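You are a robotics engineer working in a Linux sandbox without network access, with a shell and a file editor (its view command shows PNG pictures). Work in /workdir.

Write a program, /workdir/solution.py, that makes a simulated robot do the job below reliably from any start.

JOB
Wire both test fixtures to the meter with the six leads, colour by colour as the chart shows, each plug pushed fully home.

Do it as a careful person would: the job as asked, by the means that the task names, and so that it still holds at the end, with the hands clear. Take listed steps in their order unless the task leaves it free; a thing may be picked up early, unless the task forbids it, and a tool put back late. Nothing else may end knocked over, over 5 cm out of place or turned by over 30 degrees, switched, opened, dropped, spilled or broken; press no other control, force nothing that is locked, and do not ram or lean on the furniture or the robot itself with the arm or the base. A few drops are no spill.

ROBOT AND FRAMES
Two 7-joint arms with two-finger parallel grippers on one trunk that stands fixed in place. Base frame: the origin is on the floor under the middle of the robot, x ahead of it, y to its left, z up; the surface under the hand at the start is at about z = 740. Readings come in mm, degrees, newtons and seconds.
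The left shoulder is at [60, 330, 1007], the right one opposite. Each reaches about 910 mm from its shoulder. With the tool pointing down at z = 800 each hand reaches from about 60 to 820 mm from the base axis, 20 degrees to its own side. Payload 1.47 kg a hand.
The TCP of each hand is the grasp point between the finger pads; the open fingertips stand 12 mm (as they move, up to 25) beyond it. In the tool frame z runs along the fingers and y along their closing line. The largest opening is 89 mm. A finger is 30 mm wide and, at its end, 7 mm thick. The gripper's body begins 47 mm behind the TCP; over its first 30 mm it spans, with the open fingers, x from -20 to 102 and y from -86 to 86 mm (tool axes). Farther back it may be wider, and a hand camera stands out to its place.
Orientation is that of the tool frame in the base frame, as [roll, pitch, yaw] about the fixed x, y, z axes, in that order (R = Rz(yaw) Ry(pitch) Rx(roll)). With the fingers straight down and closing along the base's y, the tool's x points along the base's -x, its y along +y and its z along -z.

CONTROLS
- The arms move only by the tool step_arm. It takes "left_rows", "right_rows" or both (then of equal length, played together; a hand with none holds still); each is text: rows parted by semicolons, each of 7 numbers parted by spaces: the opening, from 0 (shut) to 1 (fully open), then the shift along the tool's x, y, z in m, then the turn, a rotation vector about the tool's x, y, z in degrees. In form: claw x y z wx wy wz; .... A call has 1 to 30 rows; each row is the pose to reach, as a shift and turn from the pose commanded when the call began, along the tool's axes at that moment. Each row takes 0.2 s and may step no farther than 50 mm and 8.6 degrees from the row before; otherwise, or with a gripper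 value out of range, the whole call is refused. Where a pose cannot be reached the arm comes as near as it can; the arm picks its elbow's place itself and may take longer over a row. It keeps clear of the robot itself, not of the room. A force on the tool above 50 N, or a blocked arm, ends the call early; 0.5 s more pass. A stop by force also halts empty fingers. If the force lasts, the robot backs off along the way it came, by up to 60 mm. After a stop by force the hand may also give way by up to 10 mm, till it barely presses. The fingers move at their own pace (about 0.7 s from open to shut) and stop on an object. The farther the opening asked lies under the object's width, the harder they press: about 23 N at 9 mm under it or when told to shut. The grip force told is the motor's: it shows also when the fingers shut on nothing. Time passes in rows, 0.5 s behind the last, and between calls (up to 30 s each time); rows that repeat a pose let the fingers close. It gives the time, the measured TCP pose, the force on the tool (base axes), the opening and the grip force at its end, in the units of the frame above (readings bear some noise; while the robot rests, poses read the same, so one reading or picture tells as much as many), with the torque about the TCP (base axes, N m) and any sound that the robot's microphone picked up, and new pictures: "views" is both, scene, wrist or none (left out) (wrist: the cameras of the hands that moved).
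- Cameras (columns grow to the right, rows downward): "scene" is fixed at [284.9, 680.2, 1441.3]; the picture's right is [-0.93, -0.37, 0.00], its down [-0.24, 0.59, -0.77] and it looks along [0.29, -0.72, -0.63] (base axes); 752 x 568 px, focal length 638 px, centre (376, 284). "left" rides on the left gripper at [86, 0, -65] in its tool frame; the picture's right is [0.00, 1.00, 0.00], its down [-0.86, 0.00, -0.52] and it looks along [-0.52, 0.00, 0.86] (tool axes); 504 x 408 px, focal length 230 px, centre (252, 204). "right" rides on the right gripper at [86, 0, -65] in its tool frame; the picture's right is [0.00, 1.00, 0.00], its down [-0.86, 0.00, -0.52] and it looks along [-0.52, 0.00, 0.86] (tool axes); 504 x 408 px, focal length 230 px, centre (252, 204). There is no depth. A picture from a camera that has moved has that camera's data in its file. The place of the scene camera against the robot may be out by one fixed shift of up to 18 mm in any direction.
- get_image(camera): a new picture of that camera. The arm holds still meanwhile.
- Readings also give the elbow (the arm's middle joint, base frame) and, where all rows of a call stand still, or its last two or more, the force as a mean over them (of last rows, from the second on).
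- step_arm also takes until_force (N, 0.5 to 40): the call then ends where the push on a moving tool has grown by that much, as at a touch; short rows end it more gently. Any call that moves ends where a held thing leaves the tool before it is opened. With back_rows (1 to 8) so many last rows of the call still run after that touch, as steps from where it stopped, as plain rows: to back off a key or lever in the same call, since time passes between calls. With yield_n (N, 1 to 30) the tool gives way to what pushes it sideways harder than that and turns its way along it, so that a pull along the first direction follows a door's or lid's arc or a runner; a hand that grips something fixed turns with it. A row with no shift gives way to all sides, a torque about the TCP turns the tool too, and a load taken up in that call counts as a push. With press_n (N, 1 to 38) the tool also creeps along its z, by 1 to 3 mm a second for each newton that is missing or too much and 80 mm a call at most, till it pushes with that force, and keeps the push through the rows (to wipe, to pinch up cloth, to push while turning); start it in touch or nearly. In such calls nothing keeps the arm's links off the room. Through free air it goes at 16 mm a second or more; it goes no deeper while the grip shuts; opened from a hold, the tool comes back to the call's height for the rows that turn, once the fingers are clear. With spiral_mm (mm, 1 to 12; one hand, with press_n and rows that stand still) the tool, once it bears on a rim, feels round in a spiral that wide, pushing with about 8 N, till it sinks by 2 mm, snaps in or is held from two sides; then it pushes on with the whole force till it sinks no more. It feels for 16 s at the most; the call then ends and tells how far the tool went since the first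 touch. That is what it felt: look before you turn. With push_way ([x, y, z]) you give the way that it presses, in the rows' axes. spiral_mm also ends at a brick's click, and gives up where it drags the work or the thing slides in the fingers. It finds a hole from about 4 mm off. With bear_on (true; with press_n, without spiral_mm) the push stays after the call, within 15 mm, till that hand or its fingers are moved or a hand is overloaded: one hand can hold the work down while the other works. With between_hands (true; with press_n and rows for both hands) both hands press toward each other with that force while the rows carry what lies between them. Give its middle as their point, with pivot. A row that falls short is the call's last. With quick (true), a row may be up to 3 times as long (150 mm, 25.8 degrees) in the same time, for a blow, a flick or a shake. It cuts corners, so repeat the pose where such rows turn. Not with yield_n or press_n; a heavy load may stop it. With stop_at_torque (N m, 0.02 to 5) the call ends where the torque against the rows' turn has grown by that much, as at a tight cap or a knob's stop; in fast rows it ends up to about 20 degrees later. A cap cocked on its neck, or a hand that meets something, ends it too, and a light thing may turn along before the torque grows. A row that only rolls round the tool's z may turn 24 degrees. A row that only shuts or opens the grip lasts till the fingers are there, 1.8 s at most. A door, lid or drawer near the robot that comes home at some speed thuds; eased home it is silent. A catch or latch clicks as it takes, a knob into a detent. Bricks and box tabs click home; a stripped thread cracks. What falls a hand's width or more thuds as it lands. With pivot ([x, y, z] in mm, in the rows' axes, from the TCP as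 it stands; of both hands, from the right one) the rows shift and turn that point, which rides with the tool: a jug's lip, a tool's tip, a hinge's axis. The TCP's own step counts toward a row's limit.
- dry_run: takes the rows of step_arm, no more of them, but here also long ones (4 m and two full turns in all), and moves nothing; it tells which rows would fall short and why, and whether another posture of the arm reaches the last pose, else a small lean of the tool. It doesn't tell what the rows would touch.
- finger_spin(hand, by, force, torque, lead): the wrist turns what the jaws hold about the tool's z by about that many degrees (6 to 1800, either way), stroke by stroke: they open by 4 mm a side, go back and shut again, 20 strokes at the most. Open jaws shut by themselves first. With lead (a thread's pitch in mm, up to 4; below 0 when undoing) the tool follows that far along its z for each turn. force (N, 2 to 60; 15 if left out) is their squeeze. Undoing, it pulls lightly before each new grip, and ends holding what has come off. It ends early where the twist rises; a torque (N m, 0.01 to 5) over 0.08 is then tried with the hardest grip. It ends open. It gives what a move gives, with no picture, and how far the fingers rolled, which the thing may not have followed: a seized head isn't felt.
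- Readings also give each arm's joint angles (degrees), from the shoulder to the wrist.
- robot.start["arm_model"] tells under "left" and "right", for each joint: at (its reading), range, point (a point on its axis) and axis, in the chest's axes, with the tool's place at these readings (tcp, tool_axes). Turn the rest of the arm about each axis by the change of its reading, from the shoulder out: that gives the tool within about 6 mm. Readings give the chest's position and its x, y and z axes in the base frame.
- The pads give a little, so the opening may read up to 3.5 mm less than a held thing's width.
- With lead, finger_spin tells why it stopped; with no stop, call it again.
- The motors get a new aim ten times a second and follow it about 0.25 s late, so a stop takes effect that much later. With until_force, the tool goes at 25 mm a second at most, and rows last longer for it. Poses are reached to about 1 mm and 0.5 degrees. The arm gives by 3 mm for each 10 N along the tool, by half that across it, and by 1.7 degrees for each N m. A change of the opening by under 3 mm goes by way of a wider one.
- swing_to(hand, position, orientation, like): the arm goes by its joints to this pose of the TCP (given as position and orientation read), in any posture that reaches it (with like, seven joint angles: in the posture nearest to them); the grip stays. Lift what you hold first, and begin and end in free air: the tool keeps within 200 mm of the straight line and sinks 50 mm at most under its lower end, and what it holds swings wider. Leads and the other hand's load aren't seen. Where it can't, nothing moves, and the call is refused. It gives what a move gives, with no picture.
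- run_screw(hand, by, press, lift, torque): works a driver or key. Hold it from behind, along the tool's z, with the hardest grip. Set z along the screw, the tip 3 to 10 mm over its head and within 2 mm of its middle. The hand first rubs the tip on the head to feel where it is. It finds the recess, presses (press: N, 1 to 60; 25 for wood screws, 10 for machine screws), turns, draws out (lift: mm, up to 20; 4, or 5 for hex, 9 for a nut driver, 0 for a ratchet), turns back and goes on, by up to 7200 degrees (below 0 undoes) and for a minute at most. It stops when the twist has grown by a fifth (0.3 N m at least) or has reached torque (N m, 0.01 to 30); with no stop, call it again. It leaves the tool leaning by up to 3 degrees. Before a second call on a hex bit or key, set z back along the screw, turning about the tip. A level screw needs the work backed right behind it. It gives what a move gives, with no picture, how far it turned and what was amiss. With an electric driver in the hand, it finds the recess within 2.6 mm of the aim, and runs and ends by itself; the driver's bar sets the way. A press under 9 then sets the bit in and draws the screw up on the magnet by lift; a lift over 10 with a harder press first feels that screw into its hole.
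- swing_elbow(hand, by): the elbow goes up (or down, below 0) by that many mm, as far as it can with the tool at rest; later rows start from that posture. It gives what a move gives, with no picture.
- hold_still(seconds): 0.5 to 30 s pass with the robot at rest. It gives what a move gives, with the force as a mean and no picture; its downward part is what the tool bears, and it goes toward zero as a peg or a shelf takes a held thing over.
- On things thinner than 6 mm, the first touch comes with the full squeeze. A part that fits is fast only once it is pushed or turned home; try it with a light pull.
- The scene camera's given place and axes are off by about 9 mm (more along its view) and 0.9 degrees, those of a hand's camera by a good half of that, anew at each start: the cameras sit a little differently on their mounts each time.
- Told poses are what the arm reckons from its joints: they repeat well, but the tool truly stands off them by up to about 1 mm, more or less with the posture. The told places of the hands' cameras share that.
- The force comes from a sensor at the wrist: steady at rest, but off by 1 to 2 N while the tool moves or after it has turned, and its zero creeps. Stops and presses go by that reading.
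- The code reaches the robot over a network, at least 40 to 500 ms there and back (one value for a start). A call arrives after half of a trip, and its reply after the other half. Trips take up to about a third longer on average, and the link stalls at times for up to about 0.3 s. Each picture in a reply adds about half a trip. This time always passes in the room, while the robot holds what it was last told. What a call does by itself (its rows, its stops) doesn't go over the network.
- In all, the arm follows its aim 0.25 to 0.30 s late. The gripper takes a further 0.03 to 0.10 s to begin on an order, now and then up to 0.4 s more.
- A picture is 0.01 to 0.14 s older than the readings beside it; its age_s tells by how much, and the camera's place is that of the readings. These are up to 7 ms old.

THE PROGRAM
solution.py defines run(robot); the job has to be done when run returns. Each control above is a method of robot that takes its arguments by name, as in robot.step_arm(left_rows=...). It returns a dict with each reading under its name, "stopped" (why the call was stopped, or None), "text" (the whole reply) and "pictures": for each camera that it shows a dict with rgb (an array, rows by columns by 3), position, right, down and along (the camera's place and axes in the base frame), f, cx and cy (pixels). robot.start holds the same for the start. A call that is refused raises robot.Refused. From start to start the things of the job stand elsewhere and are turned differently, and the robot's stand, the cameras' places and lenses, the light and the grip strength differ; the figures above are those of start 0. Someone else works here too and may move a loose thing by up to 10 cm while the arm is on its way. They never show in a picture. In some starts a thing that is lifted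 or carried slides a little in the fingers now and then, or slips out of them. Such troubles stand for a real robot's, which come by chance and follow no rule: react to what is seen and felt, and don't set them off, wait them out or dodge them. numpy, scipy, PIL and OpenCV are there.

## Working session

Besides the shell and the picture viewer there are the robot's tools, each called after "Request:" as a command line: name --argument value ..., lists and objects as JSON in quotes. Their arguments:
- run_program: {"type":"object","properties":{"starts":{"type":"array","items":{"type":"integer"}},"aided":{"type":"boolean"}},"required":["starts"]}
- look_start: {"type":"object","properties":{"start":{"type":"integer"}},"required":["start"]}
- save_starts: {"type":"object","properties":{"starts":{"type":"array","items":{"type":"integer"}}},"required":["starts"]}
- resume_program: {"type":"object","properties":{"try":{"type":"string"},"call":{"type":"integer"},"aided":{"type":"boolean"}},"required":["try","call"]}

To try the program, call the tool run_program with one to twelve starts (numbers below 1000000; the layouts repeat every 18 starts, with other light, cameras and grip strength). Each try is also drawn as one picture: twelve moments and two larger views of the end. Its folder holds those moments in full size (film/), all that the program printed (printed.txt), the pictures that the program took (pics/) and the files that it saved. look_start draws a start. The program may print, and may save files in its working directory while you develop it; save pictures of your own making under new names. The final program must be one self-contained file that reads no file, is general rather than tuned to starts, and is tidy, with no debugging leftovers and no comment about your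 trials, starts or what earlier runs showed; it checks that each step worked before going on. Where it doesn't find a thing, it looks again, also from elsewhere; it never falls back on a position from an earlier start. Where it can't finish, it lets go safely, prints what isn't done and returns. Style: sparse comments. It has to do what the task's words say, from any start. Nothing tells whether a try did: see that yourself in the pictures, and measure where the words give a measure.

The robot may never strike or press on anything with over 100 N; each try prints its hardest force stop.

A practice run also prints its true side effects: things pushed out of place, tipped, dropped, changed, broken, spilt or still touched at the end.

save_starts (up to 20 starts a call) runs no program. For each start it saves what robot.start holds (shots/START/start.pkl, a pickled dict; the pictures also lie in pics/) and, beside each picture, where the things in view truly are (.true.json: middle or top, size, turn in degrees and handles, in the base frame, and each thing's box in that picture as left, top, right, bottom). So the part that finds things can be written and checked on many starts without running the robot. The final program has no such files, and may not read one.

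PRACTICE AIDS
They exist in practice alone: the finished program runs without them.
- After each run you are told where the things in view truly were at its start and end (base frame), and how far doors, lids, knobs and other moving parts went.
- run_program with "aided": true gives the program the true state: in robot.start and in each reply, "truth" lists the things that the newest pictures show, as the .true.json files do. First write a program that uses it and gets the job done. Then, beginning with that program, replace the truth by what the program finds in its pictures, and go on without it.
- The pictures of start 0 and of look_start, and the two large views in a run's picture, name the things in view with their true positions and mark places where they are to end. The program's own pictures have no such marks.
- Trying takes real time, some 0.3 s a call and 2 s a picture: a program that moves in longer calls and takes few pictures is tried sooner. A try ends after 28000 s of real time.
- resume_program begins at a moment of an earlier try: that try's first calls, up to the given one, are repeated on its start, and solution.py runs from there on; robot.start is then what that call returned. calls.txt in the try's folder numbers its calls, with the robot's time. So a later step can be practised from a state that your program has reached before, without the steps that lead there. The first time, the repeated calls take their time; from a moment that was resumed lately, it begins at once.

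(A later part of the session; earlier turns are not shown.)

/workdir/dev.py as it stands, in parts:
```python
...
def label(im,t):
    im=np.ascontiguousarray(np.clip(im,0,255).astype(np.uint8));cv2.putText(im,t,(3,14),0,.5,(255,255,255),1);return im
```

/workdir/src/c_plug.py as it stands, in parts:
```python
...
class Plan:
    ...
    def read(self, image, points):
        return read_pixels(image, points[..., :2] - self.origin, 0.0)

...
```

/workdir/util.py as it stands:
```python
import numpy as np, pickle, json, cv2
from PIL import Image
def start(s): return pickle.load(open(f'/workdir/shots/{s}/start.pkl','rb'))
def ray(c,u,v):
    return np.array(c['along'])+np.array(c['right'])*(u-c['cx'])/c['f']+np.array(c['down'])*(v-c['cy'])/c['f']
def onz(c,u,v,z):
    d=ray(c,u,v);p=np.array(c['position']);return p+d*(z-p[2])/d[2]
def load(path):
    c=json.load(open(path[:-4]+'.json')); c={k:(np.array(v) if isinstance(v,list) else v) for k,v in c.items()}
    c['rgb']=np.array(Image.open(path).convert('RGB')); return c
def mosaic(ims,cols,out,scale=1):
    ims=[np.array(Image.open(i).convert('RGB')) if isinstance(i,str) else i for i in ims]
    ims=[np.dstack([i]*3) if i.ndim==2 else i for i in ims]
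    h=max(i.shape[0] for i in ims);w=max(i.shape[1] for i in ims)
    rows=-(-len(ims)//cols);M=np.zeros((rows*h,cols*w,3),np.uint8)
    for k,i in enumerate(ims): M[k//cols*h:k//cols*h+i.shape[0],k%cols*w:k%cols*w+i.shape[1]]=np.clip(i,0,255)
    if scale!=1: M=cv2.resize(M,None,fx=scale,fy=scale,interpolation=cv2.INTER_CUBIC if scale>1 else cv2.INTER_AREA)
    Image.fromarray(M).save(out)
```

Request:
run_program --starts '[67,68,71,72,75,77,80,94,103,118,3007,50012]'

```text
start 67: the program ran to its end; ended at 554 s after 284 calls; force stops 0; side effects: none; picture: runs/026_start67/film.png
truly, at the start (base frame, mm): red test lead middle [390.0, 250.0, 743.0]; red plug middle [504.0, 329.0, 746.0], turned -72.0 degrees; red plug middle [523.0, 268.0, 746.0], turned -71.0 degrees; black test lead middle [435.0, 92.0, 743.0]; black plug middle [572.0, 95.0, 746.0], turned -102.0 degrees; black plug middle [558.0, 33.0, 746.0], turned -102.0 degrees; yellow test lead middle [445.0, 228.0, 743.0]; yellow plug middle [582.0, 225.0, 746.0], turned -105.0 degrees; yellow plug middle [563.0, 164.0, 746.0], turned -103.0 degrees; yellow test lead middle [423.0, -43.0, 744.0]; yellow plug middle [543.0, -6.0, 746.0], turned 111.0 degrees; yellow plug middle [551.0, -85.0, 746.0], turned 68.0 degrees; black test lead middle [471.0, -269.0, 743.0]; black plug middle [605.0, -296.0, 746.0], turned -115.0 degrees; black plug middle [578.0, -354.0, 746.0], turned -115.0 degrees; red test lead middle [425.0, -180.0, 743.0]
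truly, at the end (base frame, mm): red test lead middle [541.0, 230.0, 761.0]; red plug middle [654.0, 129.0, 782.0], turned -90.0 degrees; black test lead middle [543.0, 188.0, 759.0]; black plug middle [678.0, 287.0, 782.0], turned -85.0 degrees; black plug middle [653.0, 93.0, 782.0], turned -91.0 degrees; yellow test lead middle [545.0, 163.0, 761.0]; yellow plug middle [681.0, 251.0, 782.0], turned -85.0 degrees; yellow plug middle [653.0, 57.0, 782.0], turned -91.0 degrees; yellow test lead middle [528.0, -130.0, 759.0]; yellow plug middle [651.0, -87.0, 782.0], turned 89.0 degrees; yellow plug middle [646.0, -183.0, 782.0], turned 87.0 degrees; black test lead middle [544.0, -124.0, 773.0]; black plug middle [652.0, -51.0, 782.0], turned -91.0 degrees; black plug middle [644.0, -219.0, 782.0], turned -93.0 degrees; red test lead middle [537.0, -146.0, 763.0]; red plug middle [652.0, -15.0, 782.0], turned -90.0 degrees
All twelve plugs are home.

start 68: the program ran to its end; ended at 685 s after 348 calls; force stops 0; side effects: none; picture: runs/026_start68/film.png
truly, at the start (base frame, mm): red test lead middle [467.0, 272.0, 744.0]; red plug middle [572.0, 359.0, 746.0], turned -64.0 degrees; red plug middle [599.0, 302.0, 746.0], turned -64.0 degrees; black test lead middle [472.0, 61.0, 743.0]; black plug middle [606.0, 87.0, 746.0], turned -92.0 degrees; black plug middle [601.0, 23.0, 746.0], turned -96.0 degrees; yellow test lead middle [533.0, 267.0, 743.0]; yellow plug middle [663.0, 223.0, 746.0], turned -125.0 degrees; yellow plug middle [626.0, 169.0, 746.0], turned -117.0 degrees; yellow test lead middle [490.0, -29.0, 743.0]; yellow plug middle [620.0, -29.0, 746.0], turned -106.0 degrees; yellow plug middle [616.0, -91.0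, 746.0], turned -111.0 degrees; black test lead middle [388.0, -188.0, 739.0]; black plug middle [524.0, -178.0, 746.0], turned -99.0 degrees; black plug middle [513.0, -241.0, 746.0], turned -100.0 degrees; red test lead middle [512.0, -236.0, 743.0]
truly, at the end (base frame, mm): red test lead middle [588.0, 223.0, 761.0]; red plug middle [715.0, 333.0, 782.0], turned -96.0 degrees; red plug middle [699.0, 128.0, 782.0], turned -86.0 degrees; black test lead middle [586.0, 200.0, 761.0]; black plug middle [711.0, 297.0, 782.0], turned -96.0 degrees; black plug middle [701.0, 93.0, 782.0], turned -86.0 degrees; yellow test lead middle [589.0, 168.0, 759.0]; yellow plug middle [707.0, 262.0, 782.0], turned -96.0 degrees; yellow plug middle [704.0, 57.0, 782.0], turned -86.0 degrees; yellow test lead middle [595.0, -156.0, 758.0]; yellow plug middle [715.0, -87.0, 782.0], turned -86.0 degrees; yellow plug middle [728.0, -210.0, 782.0], turned -89.0 degrees; black test lead middle [597.0, -155.0, 761.0]; black plug middle [712.0, -51.0, 782.0], turned -86.0 degrees; black plug middle [729.0, -246.0, 782.0], turned -89.0 degrees; red test lead middle [617.0, -147.0, 761.0]
All twelve plugs are home.

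start 71: the program ran to its end; ended at 543 s after 284 calls; force stops 0; side effects: none; picture: runs/026_start71/film.png
truly, at the start (base frame, mm): red test lead middle [401.0, 141.0, 743.0]; red plug middle [534.0, 169.0, 746.0], turned -92.0 degrees; red plug middle [532.0, 105.0, 746.0], turned -92.0 degrees; black test lead middle [476.0, -118.0, 745.0]; black plug middle [577.0, -31.0, 746.0], turned -60.0 degrees; black plug middle [609.0, -87.0, 746.0], turned -60.0 degrees; yellow test lead middle [371.0, -48.0, 742.0]; yellow plug middle [503.0, -14.0, 746.0], turned -89.0 degrees; yellow plug middle [504.0, -78.0, 746.0], turned -89.0 degrees; yellow test lead middle [463.0, -166.0, 743.0]; yellow plug middle [599.0, -170.0, 746.0], turned -105.0 degrees; yellow plug middle [583.0, -231.0, 746.0], turned -105.0 degrees; black test lead middle [489.0, -405.0, 743.0]; black plug middle [625.0, -410.0, 746.0], turned -102.0 degrees; black plug middle [608.0, -471.0, 746.0], turned -106.0 degrees; red test lead middle [498.0, -342.0, 744.0]
truly, at the end (base frame, mm): red test lead middle [539.0, 64.0, 760.0]; red plug middle [647.0, 169.0, 782.0], turned -92.0 degrees; red plug middle [673.0, -27.0, 782.0], turned -90.0 degrees; black test lead middle [537.0, 28.0, 762.0]; black plug middle [645.0, 133.0, 782.0], turned -92.0 degrees; black plug middle [673.0, -63.0, 782.0], turned -90.0 degrees; yellow test lead middle [537.0, 1.0, 760.0]; yellow plug middle [644.0, 97.0, 782.0], turned -92.0 degrees; yellow plug middle [673.0, -99.0, 782.0], turned -90.0 degrees; yellow test lead middle [554.0, -264.0, 759.0]; yellow plug middle [673.0, -243.0, 782.0], turned -90.0 degrees; yellow plug middle [678.0, -346.0, 782.0], turned -92.0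 degrees; black test lead middle [552.0, -307.0, 761.0]; black plug middle [673.0, -207.0, 782.0], turned -90.0 degrees; black plug middle [677.0, -382.0, 782.0], turned -92.0 degrees; red test lead middle [561.0, -292.0, 761.0]
All twelve plugs are home.

start 72: the program ran to its end; ended at 646 s after 333 calls; force stops 0; side effects: none; picture: runs/026_start72/film.png
truly, at the start (base frame, mm): red test lead middle [607.0, 300.0, 743.0]; red plug middle [713.0, 386.0, 746.0], turned -64.0 degrees; red plug middle [740.0, 328.0, 746.0], turned -64.0 degrees; black test lead middle [513.0, -25.0, 743.0]; black plug middle [637.0, 31.0, 746.0], turned -79.0 degrees; black plug middle [649.0, -32.0, 746.0], turned -79.0 degrees; yellow test lead middle [521.0, 108.0, 743.0]; yellow plug middle [619.0, 203.0, 746.0], turned -59.0 degrees; yellow plug middle [652.0, 148.0, 746.0], turned -59.0 degrees; yellow test lead middle [520.0, -122.0, 743.0]; yellow plug middle [653.0, -95.0, 746.0], turned -92.0 degrees; yellow plug middle [651.0, -159.0, 746.0], turned -92.0 degrees; black test lead middle [513.0, -353.0, 743.0]; black plug middle [648.0, -333.0, 746.0], turned -95.0 degrees; black plug middle [642.0, -396.0, 746.0], turned -95.0 degrees; red test lead middle [530.0, -240.0, 743.0]
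truly, at the end (base frame, mm): red test lead middle [588.0, 169.0, 762.0]; red plug middle [718.0, 258.0, 782.0], turned -93.0 degrees; red plug middle [706.0, 77.0, 782.0], turned -93.0 degrees; black test lead middle [586.0, 130.0, 761.0]; black plug middle [715.0, 222.0, 782.0], turned -93.0 degrees; black plug middle [704.0, 41.0, 782.0], turned -93.0 degrees; yellow test lead middle [585.0, 113.0, 761.0]; yellow plug middle [713.0, 186.0, 782.0], turned -94.0 degrees; yellow plug middle [702.0, 5.0, 782.0], turned -93.0 degrees; yellow test lead middle [584.0, -198.0, 757.0]; yellow plug middle [695.0, -139.0, 782.0], turned -93.0 degrees; yellow plug middle [727.0, -236.0, 782.0], turned -93.0 degrees; black test lead middle [607.0, -190.0, 767.0]; black plug middle [696.0, -103.0, 782.0], turned -93.0 degrees; black plug middle [725.0, -272.0, 782.0], turned -93.0 degrees; red test lead middle [595.0, -190.0, 762.0]
All twelve plugs are home.

start 75: the program ran to its end; ended at 696 s after 333 calls; force stops 0; side effects: none; picture: runs/026_start75/film.png
truly, at the start (base frame, mm): red test lead middle [498.0, 415.0, 743.0]; red plug middle [629.0, 378.0, 746.0], turned -119.0 degrees; red plug middle [598.0, 322.0, 746.0], turned -119.0 degrees; black test lead middle [506.0, 75.0, 743.0]; black plug middle [633.0, 123.0, 746.0], turned -81.0 degrees; black plug middle [641.0, 59.0, 746.0], turned -88.0 degrees; yellow test lead middle [476.0, 180.0, 743.0]; yellow plug middle [592.0, 251.0, 746.0], turned -72.0 degrees; yellow plug middle [612.0, 190.0, 746.0], turned -72.0 degrees; yellow test lead middle [486.0, 7.0, 743.0]; yellow plug middle [622.0, 8.0, 746.0], turned -102.0 degrees; yellow plug middle [607.0, -55.0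, 746.0], turned -103.0 degrees; black test lead middle [506.0, -298.0, 743.0]; black plug middle [638.0, -253.0, 746.0], turned -80.0 degrees; black plug middle [638.0, -317.0, 746.0], turned -86.0 degrees; red test lead middle [504.0, -261.0, 743.0]
truly, at the end (base frame, mm): red test lead middle [590.0, 224.0, 760.0]; red plug middle [708.0, 330.0, 782.0], turned -90.0 degrees; red plug middle [715.0, 124.0, 782.0], turned -93.0 degrees; black test lead middle [638.0, 134.0, 772.0]; black plug middle [714.0, 88.0, 782.0], turned -92.0 degrees; black plug middle [707.0, 293.0, 782.0], turned -90.0 degrees; yellow test lead middle [588.0, 155.0, 759.0]; yellow plug middle [707.0, 258.0, 782.0], turned -90.0 degrees; yellow plug middle [712.0, 52.0, 782.0], turned -93.0 degrees; yellow test lead middle [632.0, -66.0, 768.0]; yellow plug middle [706.0, -92.0, 782.0], turned -93.0 degrees; yellow plug middle [727.0, -189.0, 782.0], turned -97.0 degrees; black test lead middle [591.0, -127.0, 761.0]; black plug middle [707.0, -56.0, 782.0], turned -93.0 degrees; black plug middle [723.0, -225.0, 782.0], turned -97.0 degrees; red test lead middle [601.0, -138.0, 761.0]
All twelve plugs are home.

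start 77: the program ran to its end; ended at 655 s after 362 calls; force stops 1, the hardest at 84 N; side effects: none; picture: runs/026_start77/film.png
truly, at the start (base frame, mm): red test lead middle [425.0, 166.0, 742.0]; red plug middle [561.0, 175.0, 746.0], turned -100.0 degrees; red plug middle [550.0, 112.0, 746.0], turned -100.0 degrees; black test lead middle [474.0, -89.0, 743.0]; black plug middle [588.0, -13.0, 746.0], turned -70.0 degrees; black plug middle [610.0, -74.0, 746.0], turned -70.0 degrees; yellow test lead middle [530.0, 148.0, 744.0]; yellow plug middle [662.0, 161.0, 746.0], turned -96.0 degrees; yellow plug middle [655.0, 97.0, 746.0], turned -96.0 degrees; yellow test lead middle [533.0, -108.0, 745.0]; yellow plug middle [670.0, -139.0, 746.0], turned -129.0 degrees; yellow plug middle [630.0, -189.0, 746.0], turned -129.0 degrees; black test lead middle [412.0, -390.0, 742.0]; black plug middle [541.0, -348.0, 746.0], turned -80.0 degrees; black plug middle [547.0, -411.0, 746.0], turned -85.0 degrees; red test lead middle [504.0, -350.0, 743.0]
truly, at the end (base frame, mm): red test lead middle [594.0, 120.0, 759.0]; red plug middle [705.0, 212.0, 782.0], turned -78.0 degrees; red plug middle [722.0, 16.0, 782.0], turned -91.0 degrees; black test lead middle [595.0, 62.0, 762.0]; black plug middle [713.0, 177.0, 782.0], turned -78.0 degrees; black plug middle [722.0, -20.0, 782.0], turned -90.0 degrees; yellow test lead middle [599.0, 51.0, 760.0]; yellow plug middle [720.0, 142.0, 782.0], turned -78.0 degrees; yellow plug middle [721.0, -56.0, 782.0], turned -91.0 degrees; yellow test lead middle [596.0, -258.0, 757.0]; yellow plug middle [719.0, -200.0, 782.0], turned -91.0 degrees; yellow plug middle [724.0, -283.0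, 782.0], turned -99.0 degrees; black test lead middle [595.0, -253.0, 761.0]; black plug middle [720.0, -164.0, 782.0], turned -91.0 degrees; red test lead middle [615.0, -245.0, 761.0]; red plug middle [720.0, -128.0, 782.0], turned -91.0 degrees
All twelve plugs are home.

start 80: the program ran to its end; ended at 638 s after 351 calls; force stops 0; side effects: none; picture: runs/026_start80/film.png
truly, at the start (base frame, mm): red test lead middle [446.0, 117.0, 743.0]; red plug middle [552.0, 202.0, 746.0], turned -64.0 degrees; red plug middle [580.0, 145.0, 746.0], turned -67.0 degrees; black test lead middle [429.0, -87.0, 743.0]; black plug middle [565.0, -93.0, 746.0], turned -106.0 degrees; black plug middle [547.0, -154.0, 746.0], turned -106.0 degrees; yellow test lead middle [377.0, 54.0, 743.0]; yellow plug middle [511.0, 28.0, 746.0], turned -112.0 degrees; yellow plug middle [484.0, -30.0, 746.0], turned -115.0 degrees; yellow test lead middle [401.0, -194.0, 743.0]; yellow plug middle [535.0, -220.0, 746.0], turned -115.0 degrees; yellow plug middle [508.0, -278.0, 746.0], turned -115.0 degrees; black test lead middle [401.0, -456.0, 743.0]; black plug middle [536.0, -441.0, 746.0], turned -98.0 degrees; black plug middle [528.0, -505.0, 746.0], turned -98.0 degrees; red test lead middle [355.0, -375.0, 743.0]
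truly, at the end (base frame, mm): red test lead middle [519.0, -27.0, 761.0]; red plug middle [620.0, 82.0, 782.0], turned -80.0 degrees; red plug middle [611.0, -83.0, 782.0], turned -92.0 degrees; black test lead middle [504.0, -63.0, 761.0]; black plug middle [626.0, 46.0, 782.0], turned -80.0 degrees; black plug middle [610.0, -119.0, 782.0], turned -91.0 degrees; yellow test lead middle [497.0, -79.0, 759.0]; yellow plug middle [632.0, 11.0, 782.0], turned -80.0 degrees; yellow plug middle [609.0, -155.0, 782.0], turned -91.0 degrees; yellow test lead middle [502.0, -315.0, 761.0]; yellow plug middle [606.0, -299.0, 782.0], turned -91.0 degrees; yellow plug middle [615.0, -422.0, 782.0], turned -89.0 degrees; black test lead middle [493.0, -361.0, 760.0]; black plug middle [607.0, -263.0, 782.0], turned -91.0 degrees; black plug middle [617.0, -458.0, 782.0], turned -88.0 degrees; red test lead middle [502.0, -355.0, 762.0]
All twelve plugs are home.

start 94: the program ran to its end; ended at 818 s after 419 calls; force stops 0; side effects: none; picture: runs/026_start94/film.png
truly, at the start (base frame, mm): red test lead middle [433.0, 331.0, 743.0]; red plug middle [567.0, 359.0, 746.0], turned -92.0 degrees; red plug middle [565.0, 295.0, 746.0], turned -92.0 degrees; black test lead middle [425.0, 57.0, 743.0]; black plug middle [561.0, 89.0, 746.0], turned -90.0 degrees; black plug middle [553.0, 29.0, 746.0], turned -87.0 degrees; yellow test lead middle [375.0, 201.0, 743.0]; yellow plug middle [499.0, 256.0, 746.0], turned -79.0 degrees; yellow plug middle [511.0, 193.0, 746.0], turned -79.0 degrees; yellow test lead middle [424.0, -17.0, 743.0]; yellow plug middle [559.0, -18.0, 746.0], turned -101.0 degrees; yellow plug middle [546.0, -82.0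, 746.0], turned -108.0 degrees; black test lead middle [410.0, -406.0, 743.0]; black plug middle [510.0, -314.0, 746.0], turned -61.0 degrees; black plug middle [541.0, -370.0, 746.0], turned -61.0 degrees; red test lead middle [374.0, -206.0, 743.0]
truly, at the end (base frame, mm): red test lead middle [502.0, 221.0, 761.0]; red plug middle [634.0, 298.0, 782.0], turned -94.0 degrees; red plug middle [621.0, 130.0, 782.0], turned -95.0 degrees; black test lead middle [565.0, 103.0, 780.0]; black plug middle [631.0, 262.0, 782.0], turned -92.0 degrees; black plug middle [618.0, 94.0, 782.0], turned -95.0 degrees; yellow test lead middle [497.0, 153.0, 760.0]; yellow plug middle [629.0, 226.0, 782.0], turned -94.0 degrees; yellow plug middle [615.0, 58.0, 782.0], turned -95.0 degrees; yellow test lead middle [535.0, -62.0, 766.0]; yellow plug middle [603.0, -85.0, 782.0], turned -95.0 degrees; yellow plug middle [620.0, -195.0, 782.0], turned -105.0 degrees; black test lead middle [551.0, -73.0, 782.0]; black plug middle [606.0, -49.0, 782.0], turned -95.0 degrees; black plug middle [611.0, -230.0, 782.0], turned -107.0 degrees; red test lead middle [504.0, -105.0, 762.0]
All twelve plugs are home.

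start 103: the program ran to its end; ended at 555 s after 308 calls; force stops 0; side effects: none; picture: runs/026_start103/film.png
truly, at the start (base frame, mm): red test lead middle [390.0, 250.0, 743.0]; red plug middle [504.0, 329.0, 746.0], turned -72.0 degrees; red plug middle [523.0, 268.0, 746.0], turned -71.0 degrees; black test lead middle [435.0, 92.0, 743.0]; black plug middle [572.0, 95.0, 746.0], turned -102.0 degrees; black plug middle [558.0, 33.0, 746.0], turned -102.0 degrees; yellow test lead middle [445.0, 228.0, 743.0]; yellow plug middle [582.0, 225.0, 746.0], turned -105.0 degrees; yellow plug middle [563.0, 164.0, 746.0], turned -103.0 degrees; yellow test lead middle [423.0, -43.0, 744.0]; yellow plug middle [543.0, -6.0, 746.0], turned 111.0 degrees; yellow plug middle [551.0, -85.0, 746.0], turned 68.0 degrees; black test lead middle [471.0, -269.0, 743.0]; black plug middle [605.0, -296.0, 746.0], turned -115.0 degrees; black plug middle [578.0, -354.0, 746.0], turned -115.0 degrees; red test lead middle [425.0, -180.0, 743.0]
truly, at the end (base frame, mm): red test lead middle [541.0, 230.0, 761.0]; red plug middle [675.0, 323.0, 782.0], turned -85.0 degrees; red plug middle [654.0, 129.0, 782.0], turned -90.0 degrees; black test lead middle [543.0, 188.0, 760.0]; black plug middle [678.0, 287.0, 782.0], turned -85.0 degrees; black plug middle [653.0, 93.0, 782.0], turned -91.0 degrees; yellow test lead middle [545.0, 164.0, 760.0]; yellow plug middle [681.0, 251.0, 782.0], turned -85.0 degrees; yellow plug middle [653.0, 57.0, 782.0], turned -91.0 degrees; yellow test lead middle [529.0, -118.0, 759.0]; yellow plug middle [651.0, -87.0, 782.0], turned 89.0 degrees; yellow plug middle [646.0, -183.0, 782.0], turned 86.0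 degrees; black test lead middle [547.0, -125.0, 772.0]; black plug middle [652.0, -51.0, 782.0], turned -90.0 degrees; black plug middle [644.0, -219.0, 782.0], turned -93.0 degrees; red test lead middle [538.0, -136.0, 760.0]
All twelve plugs are home.

start 118: the program ran to its end; ended at 932 s after 457 calls; force stops 0; side effects: none; picture: runs/026_start118/film.png
truly, at the start (base frame, mm): red test lead middle [420.0, 308.0, 743.0]; red plug middle [556.0, 315.0, 746.0], turned -100.0 degrees; red plug middle [545.0, 252.0, 746.0], turned -100.0 degrees; black test lead middle [410.0, 45.0, 743.0]; black plug middle [546.0, 62.0, 746.0], turned -97.0 degrees; black plug middle [538.0, -1.0, 746.0], turned -97.0 degrees; yellow test lead middle [311.0, 90.0, 742.0]; yellow plug middle [446.0, 108.0, 746.0], turned -96.0 degrees; yellow plug middle [439.0, 44.0, 746.0], turned -96.0 degrees; yellow test lead middle [411.0, -41.0, 743.0]; yellow plug middle [547.0, -38.0, 746.0], turned -103.0 degrees; yellow plug middle [533.0, -101.0, 746.0], turned -103.0 degrees; black test lead middle [431.0, -395.0, 743.0]; black plug middle [555.0, -366.0, 746.0], turned -94.0 degrees; black plug middle [570.0, -424.0, 746.0], turned -89.0 degrees; red test lead middle [438.0, -314.0, 743.0]
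truly, at the end (base frame, mm): red test lead middle [472.0, 153.0, 761.0]; red plug middle [603.0, 241.0, 782.0], turned -89.0 degrees; red plug middle [592.0, 72.0, 782.0], turned -85.0 degrees; black test lead middle [475.0, 109.0, 761.0]; black plug middle [604.0, 205.0, 782.0], turned -89.0 degrees; black plug middle [595.0, 36.0, 782.0], turned -85.0 degrees; yellow test lead middle [477.0, 91.0, 760.0]; yellow plug middle [605.0, 169.0, 782.0], turned -89.0 degrees; yellow plug middle [598.0, 0.0, 782.0], turned -85.0 degrees; yellow test lead middle [521.0, -251.0, 755.0]; yellow plug middle [610.0, -144.0, 782.0], turned -85.0 degrees; yellow plug middle [609.0, -257.0, 782.0], turned -92.0 degrees; black test lead middle [525.0, -197.0, 772.0]; black plug middle [607.0, -108.0, 782.0], turned -85.0 degrees; black plug middle [608.0, -293.0, 782.0], turned -93.0 degrees; red test lead middle [520.0, -191.0, 775.0]
All twelve plugs are home.

start 3007: the program ran to its end; ended at 509 s after 292 calls; force stops 0; side effects: none; picture: runs/026_start3007/film.png
truly, at the start (base frame, mm): red test lead middle [379.0, 215.0, 743.0]; red plug middle [502.0, 274.0, 746.0], turned -78.0 degrees; red plug middle [516.0, 211.0, 746.0], turned -78.0 degrees; black test lead middle [372.0, -5.0, 743.0]; black plug middle [508.0, -19.0, 746.0], turned -110.0 degrees; black plug middle [486.0, -80.0, 746.0], turned -110.0 degrees; yellow test lead middle [338.0, 97.0, 743.0]; yellow plug middle [474.0, 105.0, 746.0], turned -100.0 degrees; yellow plug middle [463.0, 42.0, 746.0], turned -100.0 degrees; yellow test lead middle [403.0, -138.0, 743.0]; yellow plug middle [539.0, -128.0, 746.0], turned -99.0 degrees; yellow plug middle [529.0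, -191.0, 746.0], turned -99.0 degrees; black test lead middle [399.0, -472.0, 743.0]; black plug middle [513.0, -399.0, 746.0], turned -71.0 degrees; black plug middle [534.0, -459.0, 746.0], turned -71.0 degrees; red test lead middle [422.0, -242.0, 743.0]
truly, at the end (base frame, mm): red test lead middle [520.0, 50.0, 763.0]; red plug middle [611.0, 181.0, 782.0], turned -79.0 degrees; red plug middle [595.0, 17.0, 782.0], turned -83.0 degrees; black test lead middle [484.0, 53.0, 760.0]; black plug middle [618.0, 146.0, 782.0], turned -79.0 degrees; black plug middle [599.0, -19.0, 782.0], turned -83.0 degrees; yellow test lead middle [490.0, 22.0, 760.0]; yellow plug middle [624.0, 110.0, 782.0], turned -80.0 degrees; yellow plug middle [603.0, -55.0, 782.0], turned -83.0 degrees; yellow test lead middle [494.0, -236.0, 759.0]; yellow plug middle [621.0, -198.0, 782.0], turned -83.0 degrees; yellow plug middle [623.0, -295.0, 782.0], turned -101.0 degrees; black test lead middle [510.0, -240.0, 768.0]; black plug middle [617.0, -162.0, 782.0], turned -83.0 degrees; black plug middle [616.0, -330.0, 782.0], turned -101.0 degrees; red test lead middle [492.0, -243.0, 760.0]
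All twelve plugs are home.

start 50012: the program ran to its end; ended at 586 s after 306 calls; force stops 0; side effects: none; picture: runs/026_start50012/film.png
truly, at the start (base frame, mm): red test lead middle [446.0, 117.0, 743.0]; red plug middle [552.0, 202.0, 746.0], turned -64.0 degrees; red plug middle [580.0, 145.0, 746.0], turned -67.0 degrees; black test lead middle [429.0, -87.0, 743.0]; black plug middle [565.0, -93.0, 746.0], turned -106.0 degrees; black plug middle [547.0, -154.0, 746.0], turned -106.0 degrees; yellow test lead middle [377.0, 54.0, 743.0]; yellow plug middle [511.0, 28.0, 746.0], turned -112.0 degrees; yellow plug middle [484.0, -30.0, 746.0], turned -115.0 degrees; yellow test lead middle [401.0, -194.0, 743.0]; yellow plug middle [535.0, -220.0, 746.0], turned -115.0 degrees; yellow plug middle [508.0, -278.0, 746.0], turned -115.0 degrees; black test lead middle [401.0, -456.0, 743.0]; black plug middle [536.0, -441.0, 746.0], turned -98.0 degrees; black plug middle [528.0, -505.0, 746.0], turned -98.0 degrees; red test lead middle [355.0, -375.0, 743.0]
truly, at the end (base frame, mm): red test lead middle [520.0, -26.0, 762.0]; red plug middle [619.0, 82.0, 782.0], turned -80.0 degrees; red plug middle [611.0, -83.0, 782.0], turned -91.0 degrees; black test lead middle [504.0, -62.0, 761.0]; black plug middle [625.0, 47.0, 782.0], turned -80.0 degrees; black plug middle [610.0, -119.0, 782.0], turned -91.0 degrees; yellow test lead middle [496.0, -78.0, 759.0]; yellow plug middle [631.0, 11.0, 782.0], turned -80.0 degrees; yellow plug middle [609.0, -155.0, 782.0], turned -91.0 degrees; yellow test lead middle [499.0, -317.0, 760.0]; yellow plug middle [607.0, -299.0, 782.0], turned -91.0 degrees; yellow plug middle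 [615.0, -422.0, 782.0], turned -88.0 degrees; black test lead middle [490.0, -369.0, 762.0]; black plug middle [607.0, -263.0, 782.0], turned -91.0 degrees; black plug middle [616.0, -458.0, 782.0], turned -88.0 degrees; red test lead middle [502.0, -360.0, 761.0]
All twelve plugs are home.
```

```bash
cd /workdir; grep -v "step_arm$\|get_image$\|swing_to$" runs/026_start77/calls.txt; ls runs/026_start77/pics | grep png | tr '\n' ' '; cat runs/026_start77/printed.txt
```

```text
000_left.png 000_right.png 000_scene.png 008_left.png 010_left.png 013_left.png 015_left.png 017_left.png 020_left.png 025_right.png 028_right.png 030_right.png 032_right.png 035_right.png 037_right.png 040_right.png 042_right.png 045_right.png 053_right.png 057_right.png 066_right.png 068_right.png 071_right.png 079_right.png 083_right.png 091_right.png 094_right.png 102_right.png 106_right.png 114_right.png 116_right.png 124_right.png 128_right.png 136_right.png 138_right.png 146_right.png 150_right.png 158_right.png 160_right.png 162_right.png 176_right.png 178_right.png 180_right.png 195_right.png 197_right.png 199_right.png 201_right.png 203_right.png 219_right.png 221_right.png 224_right.png 238_right.png 240_right.png 242_right.png 245_right.png 253_right.png 257_right.png 266_left.png 269_left.png 276_left.png 279_left.png 287_left.png 289_left.png 296_left.png 300_left.png 307_left.png 309_left.png 317_left.png 320_left.png 327_left.png 329_left.png 341_left.png 344_left.png 352_left.png 354_left.png 366_left.png 369_left.png 376_left.png 378_left.png 386_left.png 389_left.png 396_left.png 398_left.png 403_right.png 405_right.png All twelve plugs are home.
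```

```bash
cd /workdir && sed -n '128,222p' runs/026_start77/calls.txt | awk '{printf "%s:%.1f%s ", $1, $2-p, ($4=="step_arm"?"":substr($4,1,1)); p=$2}'; python3 - <<'E'
from dev import *
ims=[]
for n in (158,160,162,176,178,180,195,197,199,201,203,219,221,224,238,240,242,245):
    im=cv2.imread('runs/026_start77/pics/%03d_right.png'%n)[::-1,::-1,::-1]
    ims.append(label(im,str(n)))
mosaic(ims,5,'tmp/a.png',.64)
E
```

```text
128:219.1 129:1.4 130:2.2 131:0.0g 132:2.7 133:0.1g 134:3.7 135:0.1g 136:1.8 137:2.1 138:2.4 139:1.9 140:1.0 141:1.2 142:1.1 143:1.9 144:8.4 145:1.4 146:2.1 147:0.0g 148:2.5 149:0.1g 150:2.3 151:0.1g 152:4.0 153:1.2 154:2.1 155:2.2 156:0.8 157:1.0 158:0.9 159:2.6 160:1.0 161:1.1 162:8.5 163:2.2 164:0.1g 165:2.5 166:0.1g 167:2.3 168:0.3g 169:2.4 170:0.0g 171:4.0 172:0.0g 173:2.2 174:2.1 175:1.4 176:2.1 177:0.8 178:5.2 179:1.3 180:0.8 181:1.3 182:1.0 183:8.5 184:1.8 185:2.0 186:0.1g 187:2.5 188:0.1g 189:2.3 190:0.1g 191:3.3 192:1.2 193:2.1 194:2.0 195:0.9 196:1.4 197:0.8 198:5.1 199:1.0 200:1.0 201:8.5 202:2.2 203:0.1g 204:2.5 205:0.1g 206:2.5 207:0.1g 208:3.1 209:0.1g 210:1.6 211:2.1 212:2.0 213:0.9 214:1.2 215:1.6 216:1.2 217:0.1g 218:12.0 219:1.0 220:0.1g 221:1.2 222:2.6 
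```

View /workdir/tmp/a.png

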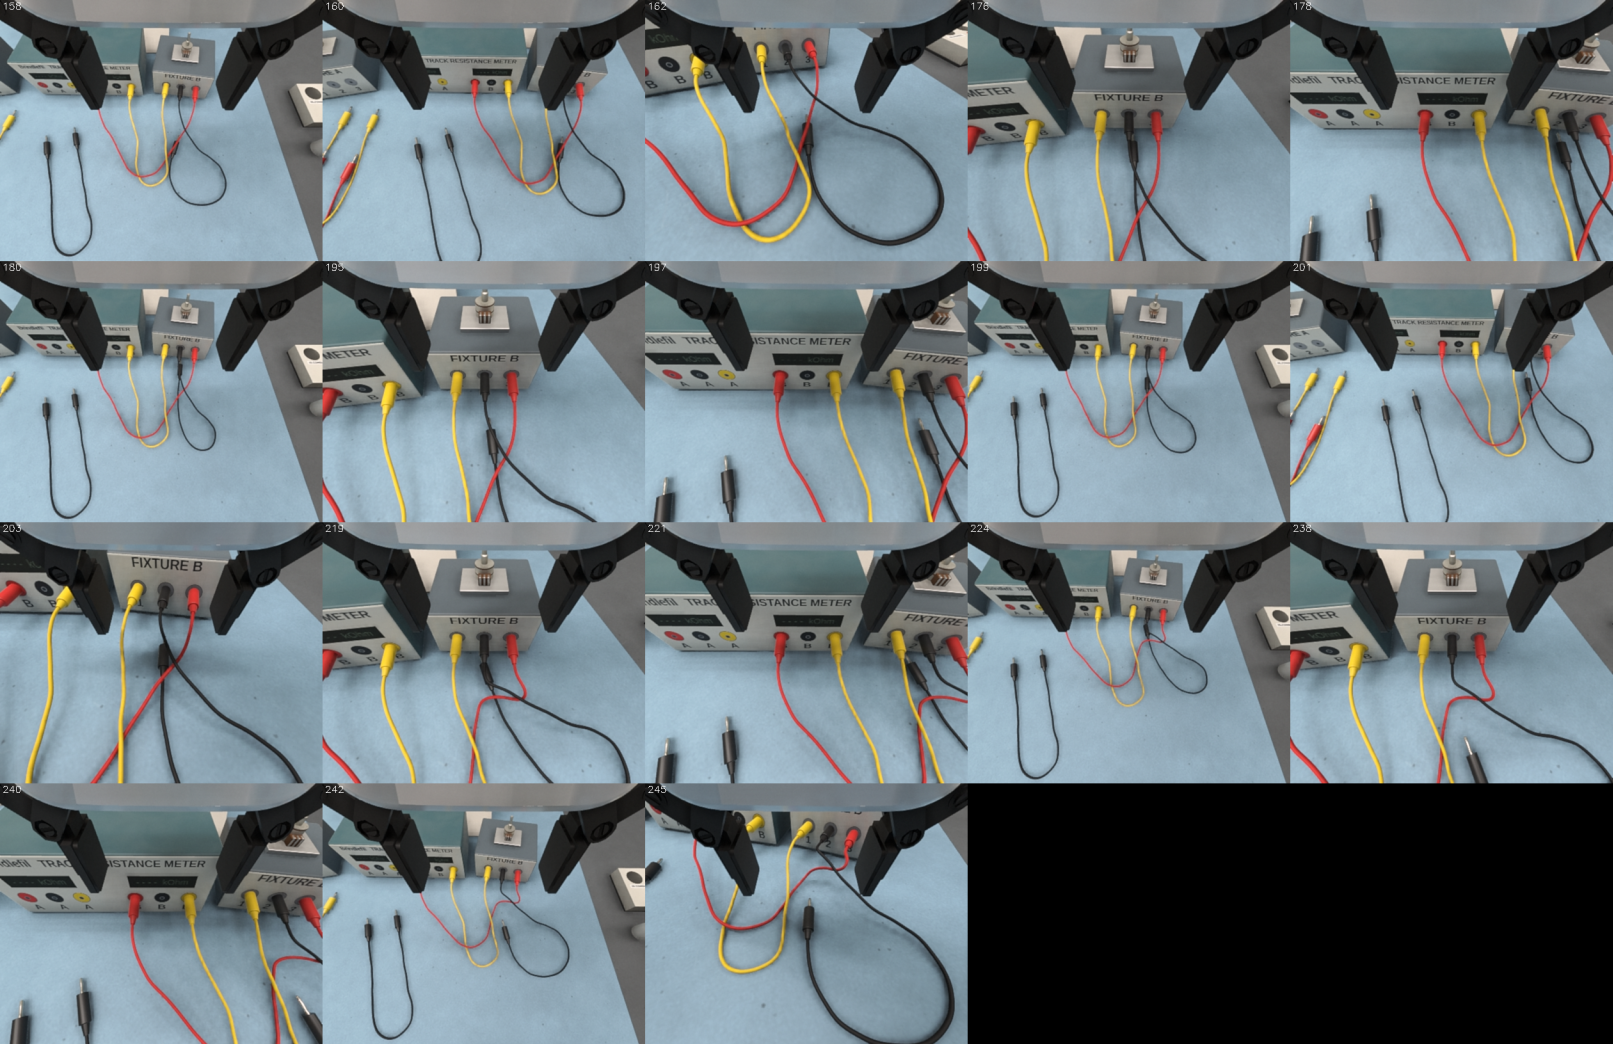

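```bash
cd /workdir && cp solution.py final_026.py && cat > solution.py <<'E'
def run(robot):
    print(robot.start["text"][:420])
E
```

```text
(no output)
```

Request:
resume_program --try "026_start77" --call 163

```text
start 77: the program ran to its end; ended at 287 s after 0 calls; force stops 1, the hardest at 84 N; side effects: none; picture: runs/027_start77/film.png
truly, at the start (base frame, mm): red test lead middle [425.0, 166.0, 742.0]; red plug middle [561.0, 175.0, 746.0], turned -100.0 degrees; red plug middle [550.0, 112.0, 746.0], turned -100.0 degrees; black test lead middle [474.0, -89.0, 743.0]; black plug middle [588.0, -13.0, 746.0], turned -70.0 degrees; black plug middle [610.0, -74.0, 746.0], turned -70.0 degrees; yellow test lead middle [530.0, 148.0, 744.0]; yellow plug middle [662.0, 161.0, 746.0], turned -96.0 degrees; yellow plug middle [655.0, 97.0, 746.0], turned -96.0 degrees; yellow test lead middle [533.0, -108.0, 745.0]; yellow plug middle [670.0, -139.0, 746.0], turned -129.0 degrees; yellow plug middle [630.0, -189.0, 746.0], turned -129.0 degrees; black test lead middle [412.0, -390.0, 742.0]; black plug middle [541.0, -348.0, 746.0], turned -80.0 degrees; black plug middle [547.0, -411.0, 746.0], turned -85.0 degrees; red test lead middle [504.0, -350.0, 743.0]
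truly, at the end (base frame, mm): red test lead middle [425.0, 166.0, 742.0]; red plug middle [561.0, 175.0, 746.0], turned -100.0 degrees; red plug middle [550.0, 112.0, 746.0], turned -100.0 degrees; black test lead middle [474.0, -89.0, 743.0]; black plug middle [588.0, -13.0, 746.0], turned -70.0 degrees; black plug middle [610.0, -74.0, 746.0], turned -70.0 degrees; yellow test lead middle [530.0, 148.0, 744.0]; yellow plug middle [662.0, 161.0, 746.0], turned -96.0 degrees; yellow plug middle [655.0, 97.0, 746.0], turned -96.0 degrees; yellow test lead middle [593.0, -249.0, 760.0]; yellow plug middle [719.0, -200.0, 782.0], turned -91.0 degrees; yellow plug middle [724.0, -283.0, 782.0], turned -99.0 degrees; black test lead middle [570.0, -352.0, 752.0]; black plug middle [653.0, -318.0, 747.0], turned -93.0 degrees; black plug middle [718.0, -319.0, 782.0], turned -98.0 degrees; red test lead middle [598.0, -235.0, 760.0]
clock: 287.2
left_position: [380.8, 399.3, 1054.9]
left_orientation: [179.7, 0.2, -150.0]
left_ft_force: [-1.2, -0.3, -0.2]
left_moment: [0.03, -0.18, 0.01]
left_width: 88.8
left_grip_force: 0.0
left_joint angles: [-109.4, 61.8, 132.1, 125.9, -42.2, 101.8, -117.2]
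left_elbow: [17.1, 571.1, 1176.0]
right_position: [689.0, -313.7, 866.8]
right_orientation: [179.8, -0.1, 171.2]
right_ft_force: [0.1, -0.1, 0.0]
right_mom
```

```bash
cd /workdir && cat > solution.py <<'E'
def run(robot):
    s = robot.start
    print(s["stopped"], s["right_position"], s["right_orientation"], s["right_width"], s["right_ft_force"])
E
```

```text
(no output)
```

Request:
resume_program --try "026_start77" --call 141

```text
start 77: the program ran to its end; ended at 240 s after 0 calls; force stops 0; side effects: yellow test lead b is still touched; picture: runs/028_start77/film.png
truly, at the start (base frame, mm): red test lead middle [425.0, 166.0, 742.0]; red plug middle [561.0, 175.0, 746.0], turned -100.0 degrees; red plug middle [550.0, 112.0, 746.0], turned -100.0 degrees; black test lead middle [474.0, -89.0, 743.0]; black plug middle [588.0, -13.0, 746.0], turned -70.0 degrees; black plug middle [610.0, -74.0, 746.0], turned -70.0 degrees; yellow test lead middle [530.0, 148.0, 744.0]; yellow plug middle [662.0, 161.0, 746.0], turned -96.0 degrees; yellow plug middle [655.0, 97.0, 746.0], turned -96.0 degrees; yellow test lead middle [533.0, -108.0, 745.0]; yellow plug middle [670.0, -139.0, 746.0], turned -129.0 degrees; yellow plug middle [630.0, -189.0, 746.0], turned -129.0 degrees; black test lead middle [412.0, -390.0, 742.0]; black plug middle [541.0, -348.0, 746.0], turned -80.0 degrees; black plug middle [547.0, -411.0, 746.0], turned -85.0 degrees; red test lead middle [504.0, -350.0, 743.0]
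truly, at the end (base frame, mm): red test lead middle [425.0, 166.0, 742.0]; red plug middle [561.0, 175.0, 746.0], turned -100.0 degrees; red plug middle [550.0, 112.0, 746.0], turned -100.0 degrees; black test lead middle [474.0, -89.0, 743.0]; black plug middle [588.0, -13.0, 746.0], turned -70.0 degrees; black plug middle [610.0, -74.0, 746.0], turned -70.0 degrees; yellow test lead middle [530.0, 148.0, 744.0]; yellow plug middle [662.0, 161.0, 746.0], turned -96.0 degrees; yellow plug middle [655.0, 97.0, 746.0], turned -96.0 degrees; yellow test lead middle [594.0, -248.0, 758.0]; yellow plug middle [719.0, -200.0, 782.0], turned -91.0 degrees; yellow plug middle [724.0, -284.0, 782.0], turned -98.0 degrees; black test lead middle [548.0, -344.0, 752.0]; black plug middle [590.0, -308.0, 746.0], turned -109.0 degrees; black plug middle [718.0, -319.0, 782.0], turned -98.0 degrees; red test lead middle [598.0, -237.0, 760.0]
stopped in row 3 (right hand): the force on the tool changed by as much as was asked; the commanded pose now lies on the row's line, as far along as the tool got [577.4, -301.2, 769.8] [-179.8, 5.9, 160.7] 20.8 [0.3, -0.4, 1.6]
```

Request:
resume_program --try "026_start77" --call 142

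```text
start 77: the program ran to its end; ended at 241 s after 0 calls; force stops 1, the hardest at 84 N; side effects: yellow test lead b is still touched; red test lead b is still touched; picture: runs/029_start77/film.png
truly, at the start (base frame, mm): red test lead middle [425.0, 166.0, 742.0]; red plug middle [561.0, 175.0, 746.0], turned -100.0 degrees; red plug middle [550.0, 112.0, 746.0], turned -100.0 degrees; black test lead middle [474.0, -89.0, 743.0]; black plug middle [588.0, -13.0, 746.0], turned -70.0 degrees; black plug middle [610.0, -74.0, 746.0], turned -70.0 degrees; yellow test lead middle [530.0, 148.0, 744.0]; yellow plug middle [662.0, 161.0, 746.0], turned -96.0 degrees; yellow plug middle [655.0, 97.0, 746.0], turned -96.0 degrees; yellow test lead middle [533.0, -108.0, 745.0]; yellow plug middle [670.0, -139.0, 746.0], turned -129.0 degrees; yellow plug middle [630.0, -189.0, 746.0], turned -129.0 degrees; black test lead middle [412.0, -390.0, 742.0]; black plug middle [541.0, -348.0, 746.0], turned -80.0 degrees; black plug middle [547.0, -411.0, 746.0], turned -85.0 degrees; red test lead middle [504.0, -350.0, 743.0]
truly, at the end (base frame, mm): red test lead middle [425.0, 166.0, 742.0]; red plug middle [561.0, 175.0, 746.0], turned -100.0 degrees; red plug middle [550.0, 112.0, 746.0], turned -100.0 degrees; black test lead middle [474.0, -89.0, 743.0]; black plug middle [588.0, -13.0, 746.0], turned -70.0 degrees; yellow test lead middle [530.0, 148.0, 744.0]; yellow plug middle [662.0, 161.0, 746.0], turned -96.0 degrees; yellow plug middle [655.0, 97.0, 746.0], turned -96.0 degrees; yellow test lead middle [594.0, -252.0, 760.0]; yellow plug middle [719.0, -200.0, 782.0], turned -91.0 degrees; black test lead middle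 [581.0, -337.0, 752.0]; red test lead middle [596.0, -239.0, 760.0]; red plug middle [712.0, -354.0, 781.0], turned -100.0 degrees; right test fixture middle [789.0, -330.0, 806.0], turned -99.0 degrees; bridge meter middle [800.0, -93.0, 794.0], turned -91.0 degrees; alcohol bottle middle [583.0, -635.0, 787.0], turned -90.0 degrees
stopped in row 1 (right hand): the force on the tool passed its limit at 84 N (the readings are from after the stop); the commanded pose is now the measured one [576.4, -302.6, 768.2] [179.9, 5.3, 160.5] 2.4 [6.3, -2.5, 1.6]
```

```bash
cd /workdir && cp final_026.py solution.py && cat > t25.py <<'E'
import glob,re,sys
for f in sorted(sum([glob.glob('runs/%s*/log.txt'%r) for r in sys.argv[1:]],[])):
    felt={'left':2.,'right':2.}
    for blk in open(f).read().split('== ')[1:]:
        m=re.findall(r'(left|right) (?:tilt|hold)',blk)
        if not m: continue
        s=m[-1];ex=[]
        for t in map(float,re.findall(r'touch at (\S+)',blk)):
            ex.append(round(t-felt[s],1))
            if t<felt[s]+1.5: felt[s]=(felt[s]+2*t)/3
        w=re.findall(r'\] +width (\S+)',blk)
        if ex and (max(ex)>=1.5 and (w or len(ex)>1) or 'limit' in blk):
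            print(f[5:-8],'SHIFT' if 'shift:' in blk else 'pick',ex,w,re.findall(r'wide \S+',blk),re.findall(r'SETBACK (.{0,32})',blk),'snap'*('snap' in blk),'SPIKE'*('limit' in blk))
E
python3 t25.py 013 014 015 016 017 018 019 02 2>/dev/null | tail -60
```

```text
013_start3 pick [3.1, 2.4] ['12.7'] [] [] snap 
013_start8 SHIFT [3.5] ['4.0'] [] []  
013_start8 SHIFT [3.2] ['2.8'] [] []  
013_start8 SHIFT [2.0] ['0.0'] [] ['the fingers shut on nothing']  
013_start8 SHIFT [3.9] ['2.5'] [] []  
014_start22 SHIFT [2.8] ['3.2'] [] []  
014_start28 pick [4.5, 3.8] ['12.5'] [] [] snap 
015_start26 SHIFT [3.6] ['3.3'] [] []  
015_start26 SHIFT [3.0] ['2.7'] [] []  
015_start26 SHIFT [4.0] ['3.3'] [] []  
015_start33 SHIFT [4.9] ['0.0'] [] ['the fingers shut on nothing']  
015_start35 SHIFT [2.6] ['0.0'] [] ['the fingers shut on nothing']  
015_start35 SHIFT [3.2] ['2.0'] [] []  
015_start35 SHIFT [3.0] ['4.4'] [] []  
016_start100 pick [3.6, 3.0] ['12.8'] [] [] snap 
016_start100 pick [3.0, 1.9] ['13.2'] [] [] snap 
016_start1001 pick [0.0] ['12.8'] [] ['the lead is caught']  SPIKE
021_start40 pick [2.4, 2.5] ['12.8'] [] [] snap 
021_start41 pick [2.9] ['12.7'] [] [] snap 
022_start38 pick [2.2, 1.7] ['13.1'] [] []  
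023_start45 pick [2.6, 2.8] ['12.9'] [] [] snap 
023_start57 pick [3.0, 2.3] ['2.5'] [] ['the fingers did not close on the']  
023_start58 pick [3.6, 2.9] ['12.8'] [] [] snap 
023_start59 pick [3.7] ['2.9'] [] ['the fingers did not close on the']  SPIKE
024_start63 pick [2.9] ['2.4'] [] ['the fingers did not close on the']  
024_start82 SHIFT [2.9] ['12.3'] [] []  
025_start56 pick [1.9] ['12.8'] [] [] snap 
```

```bash
cd /workdir && grep -n "width 0\.\|width -" runs/016_start40/log.txt | head -3; n=$(grep -n "width 0\.\|width -" runs/016_start40/log.txt | head -1 | cut -d: -f1); sed -n "$((n-9)),$((n+2))p" runs/016_start40/log.txt | cut -c1-150; cat runs/01[789]_start40/printed.txt runs/020_start40/printed.txt | cut -c1-260 | head -12; grep -c "" runs/*/log.txt | wc -l; grep -H "grip stop\|passed its limit" runs/*/log.txt | sed -E 's/\].*(limit at [0-9]+ N).*/] \1/'
```

```text
153:[201 370]     width 0.0
[188 349]     check yellow score 0.00 out None
[190 351]   seen y(506,192,10|0.92) y(510,-42,30|0.70)
[190 351]   links [ 0. 90.]
[190 351]   plan y-42>m5:0.10
[190 351] == yellow plug at meter B [510.3 -41.5 745.8] 30.0
[192 355]     hover [515.6 -39.3 745.8] yaw 27.7 pitch 0.0 score 0.81 
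[192 355]     right tilt 6 skew 0 room -1.0 entry [-21. -27.]
[196 364]     touch at 1.4
[199 368]     touch at 1.5
[201 370]     width 0.0
[201 370]     !SETBACK the fingers shut on nothing
[207 388]     box B [ 0.1 -0.   0. ] -0.4
clock: 369.1
left_position: [380.0, 399.9, 1056.1]
left_orientation: [179.9, 0.0, -150.0]
left_ft_force: [0.2, 0.4, 0.1]
left_moment: [-0.06, 0.03, 0.0]
left_width: 88.8
left_grip_force: 0.1
left_joint angles: [-116.1, 56.1, 133.0, 126.6, -37.7, 97.1, -122.4]
left_elbow: [-4.1, 547.0, 1200.0]
right_position: [505.2, -44.8, 767.5]
right_orientation: [179.7, 5.5, -152.2]
right_ft_force: [-0.1, -0.3, 0.1]
78
runs/013_start8/log.txt:[420 644] limit at 60 N
runs/013_start8/log.txt:[420 644] limit at 60 N
runs/016_start1001/log.txt:[381 750] limit at 50 N
runs/023_start59/log.txt:[140 238] limit at 50 N
```

```bash
cd /workdir && cat > solution.py <<'E'
def run(robot):
    def go(rows, **k):
        s = robot.step_arm(right_rows=rows, **k)
        print(rows, (s["stopped"] or "")[:90], s["right_position"], s["right_width"], s["right_grip_force"], s["right_ft_force"])
        robot.get_image(camera="right")
    robot.get_image(camera="right")
    go("0.118 0 0 0 0 0 0")
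    go("0.118 0 0 -0.003 0 0 0")
    go("0 0 0 0 0 0 0")
    go("0.3 0 0 0 0 0 0")
E
```

```text
(no output)
```

Request:
resume_program --try "026_start77" --call 141

```text
start 77: the program ran to its end; ended at 244 s after 9 calls; force stops 0; side effects: black test lead b a is still touched; yellow test lead b is still touched; picture: runs/030_start77/film.png
truly, at the start (base frame, mm): red test lead middle [425.0, 166.0, 742.0]; red plug middle [561.0, 175.0, 746.0], turned -100.0 degrees; red plug middle [550.0, 112.0, 746.0], turned -100.0 degrees; black test lead middle [474.0, -89.0, 743.0]; black plug middle [588.0, -13.0, 746.0], turned -70.0 degrees; black plug middle [610.0, -74.0, 746.0], turned -70.0 degrees; yellow test lead middle [530.0, 148.0, 744.0]; yellow plug middle [662.0, 161.0, 746.0], turned -96.0 degrees; yellow plug middle [655.0, 97.0, 746.0], turned -96.0 degrees; yellow test lead middle [533.0, -108.0, 745.0]; yellow plug middle [670.0, -139.0, 746.0], turned -129.0 degrees; yellow plug middle [630.0, -189.0, 746.0], turned -129.0 degrees; black test lead middle [412.0, -390.0, 742.0]; black plug middle [541.0, -348.0, 746.0], turned -80.0 degrees; black plug middle [547.0, -411.0, 746.0], turned -85.0 degrees; red test lead middle [504.0, -350.0, 743.0]
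truly, at the end (base frame, mm): red test lead middle [425.0, 166.0, 742.0]; red plug middle [561.0, 175.0, 746.0], turned -100.0 degrees; red plug middle [550.0, 112.0, 746.0], turned -100.0 degrees; black test lead middle [474.0, -89.0, 743.0]; black plug middle [588.0, -13.0, 746.0], turned -70.0 degrees; yellow test lead middle [530.0, 148.0, 744.0]; yellow plug middle [662.0, 161.0, 746.0], turned -96.0 degrees; yellow plug middle [655.0, 97.0, 746.0], turned -96.0 degrees; yellow test lead middle [593.0, -248.0, 759.0]; yellow plug middle [719.0, -200.0, 782.0], turned -91.0 degrees; black test lead middle [550.0, -344.0, 752.0]; red test lead middle [598.0, -236.0, 760.0]; red plug middle [713.0, -354.0, 782.0], turned -99.0 degrees; right test fixture middle [789.0, -330.0, 806.0], turned -99.0 degrees; bridge meter middle [800.0, -93.0, 794.0], turned -91.0 degrees; alcohol bottle middle [583.0, -635.0, 787.0], turned -90.0 degrees
0.118 0 0 0 0 0 0  [577.8, -300.2, 772.4] 13.7 8.8 [-7.3, -2.8, 5.6]
0.118 0 0 -0.003 0 0 0  [579.9, -301.5, 775.0] 11.2 1.7 [2.6, -0.5, 4.7]
0 0 0 0 0 0 0  [578.4, -301.3, 773.7] 2.4 27.7 [1.9, 0.2, 3.2]
0.3 0 0 0 0 0 0  [577.2, -300.6, 774.1] 26.8 0.0 [0.3, 1.0, 3.7]
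```

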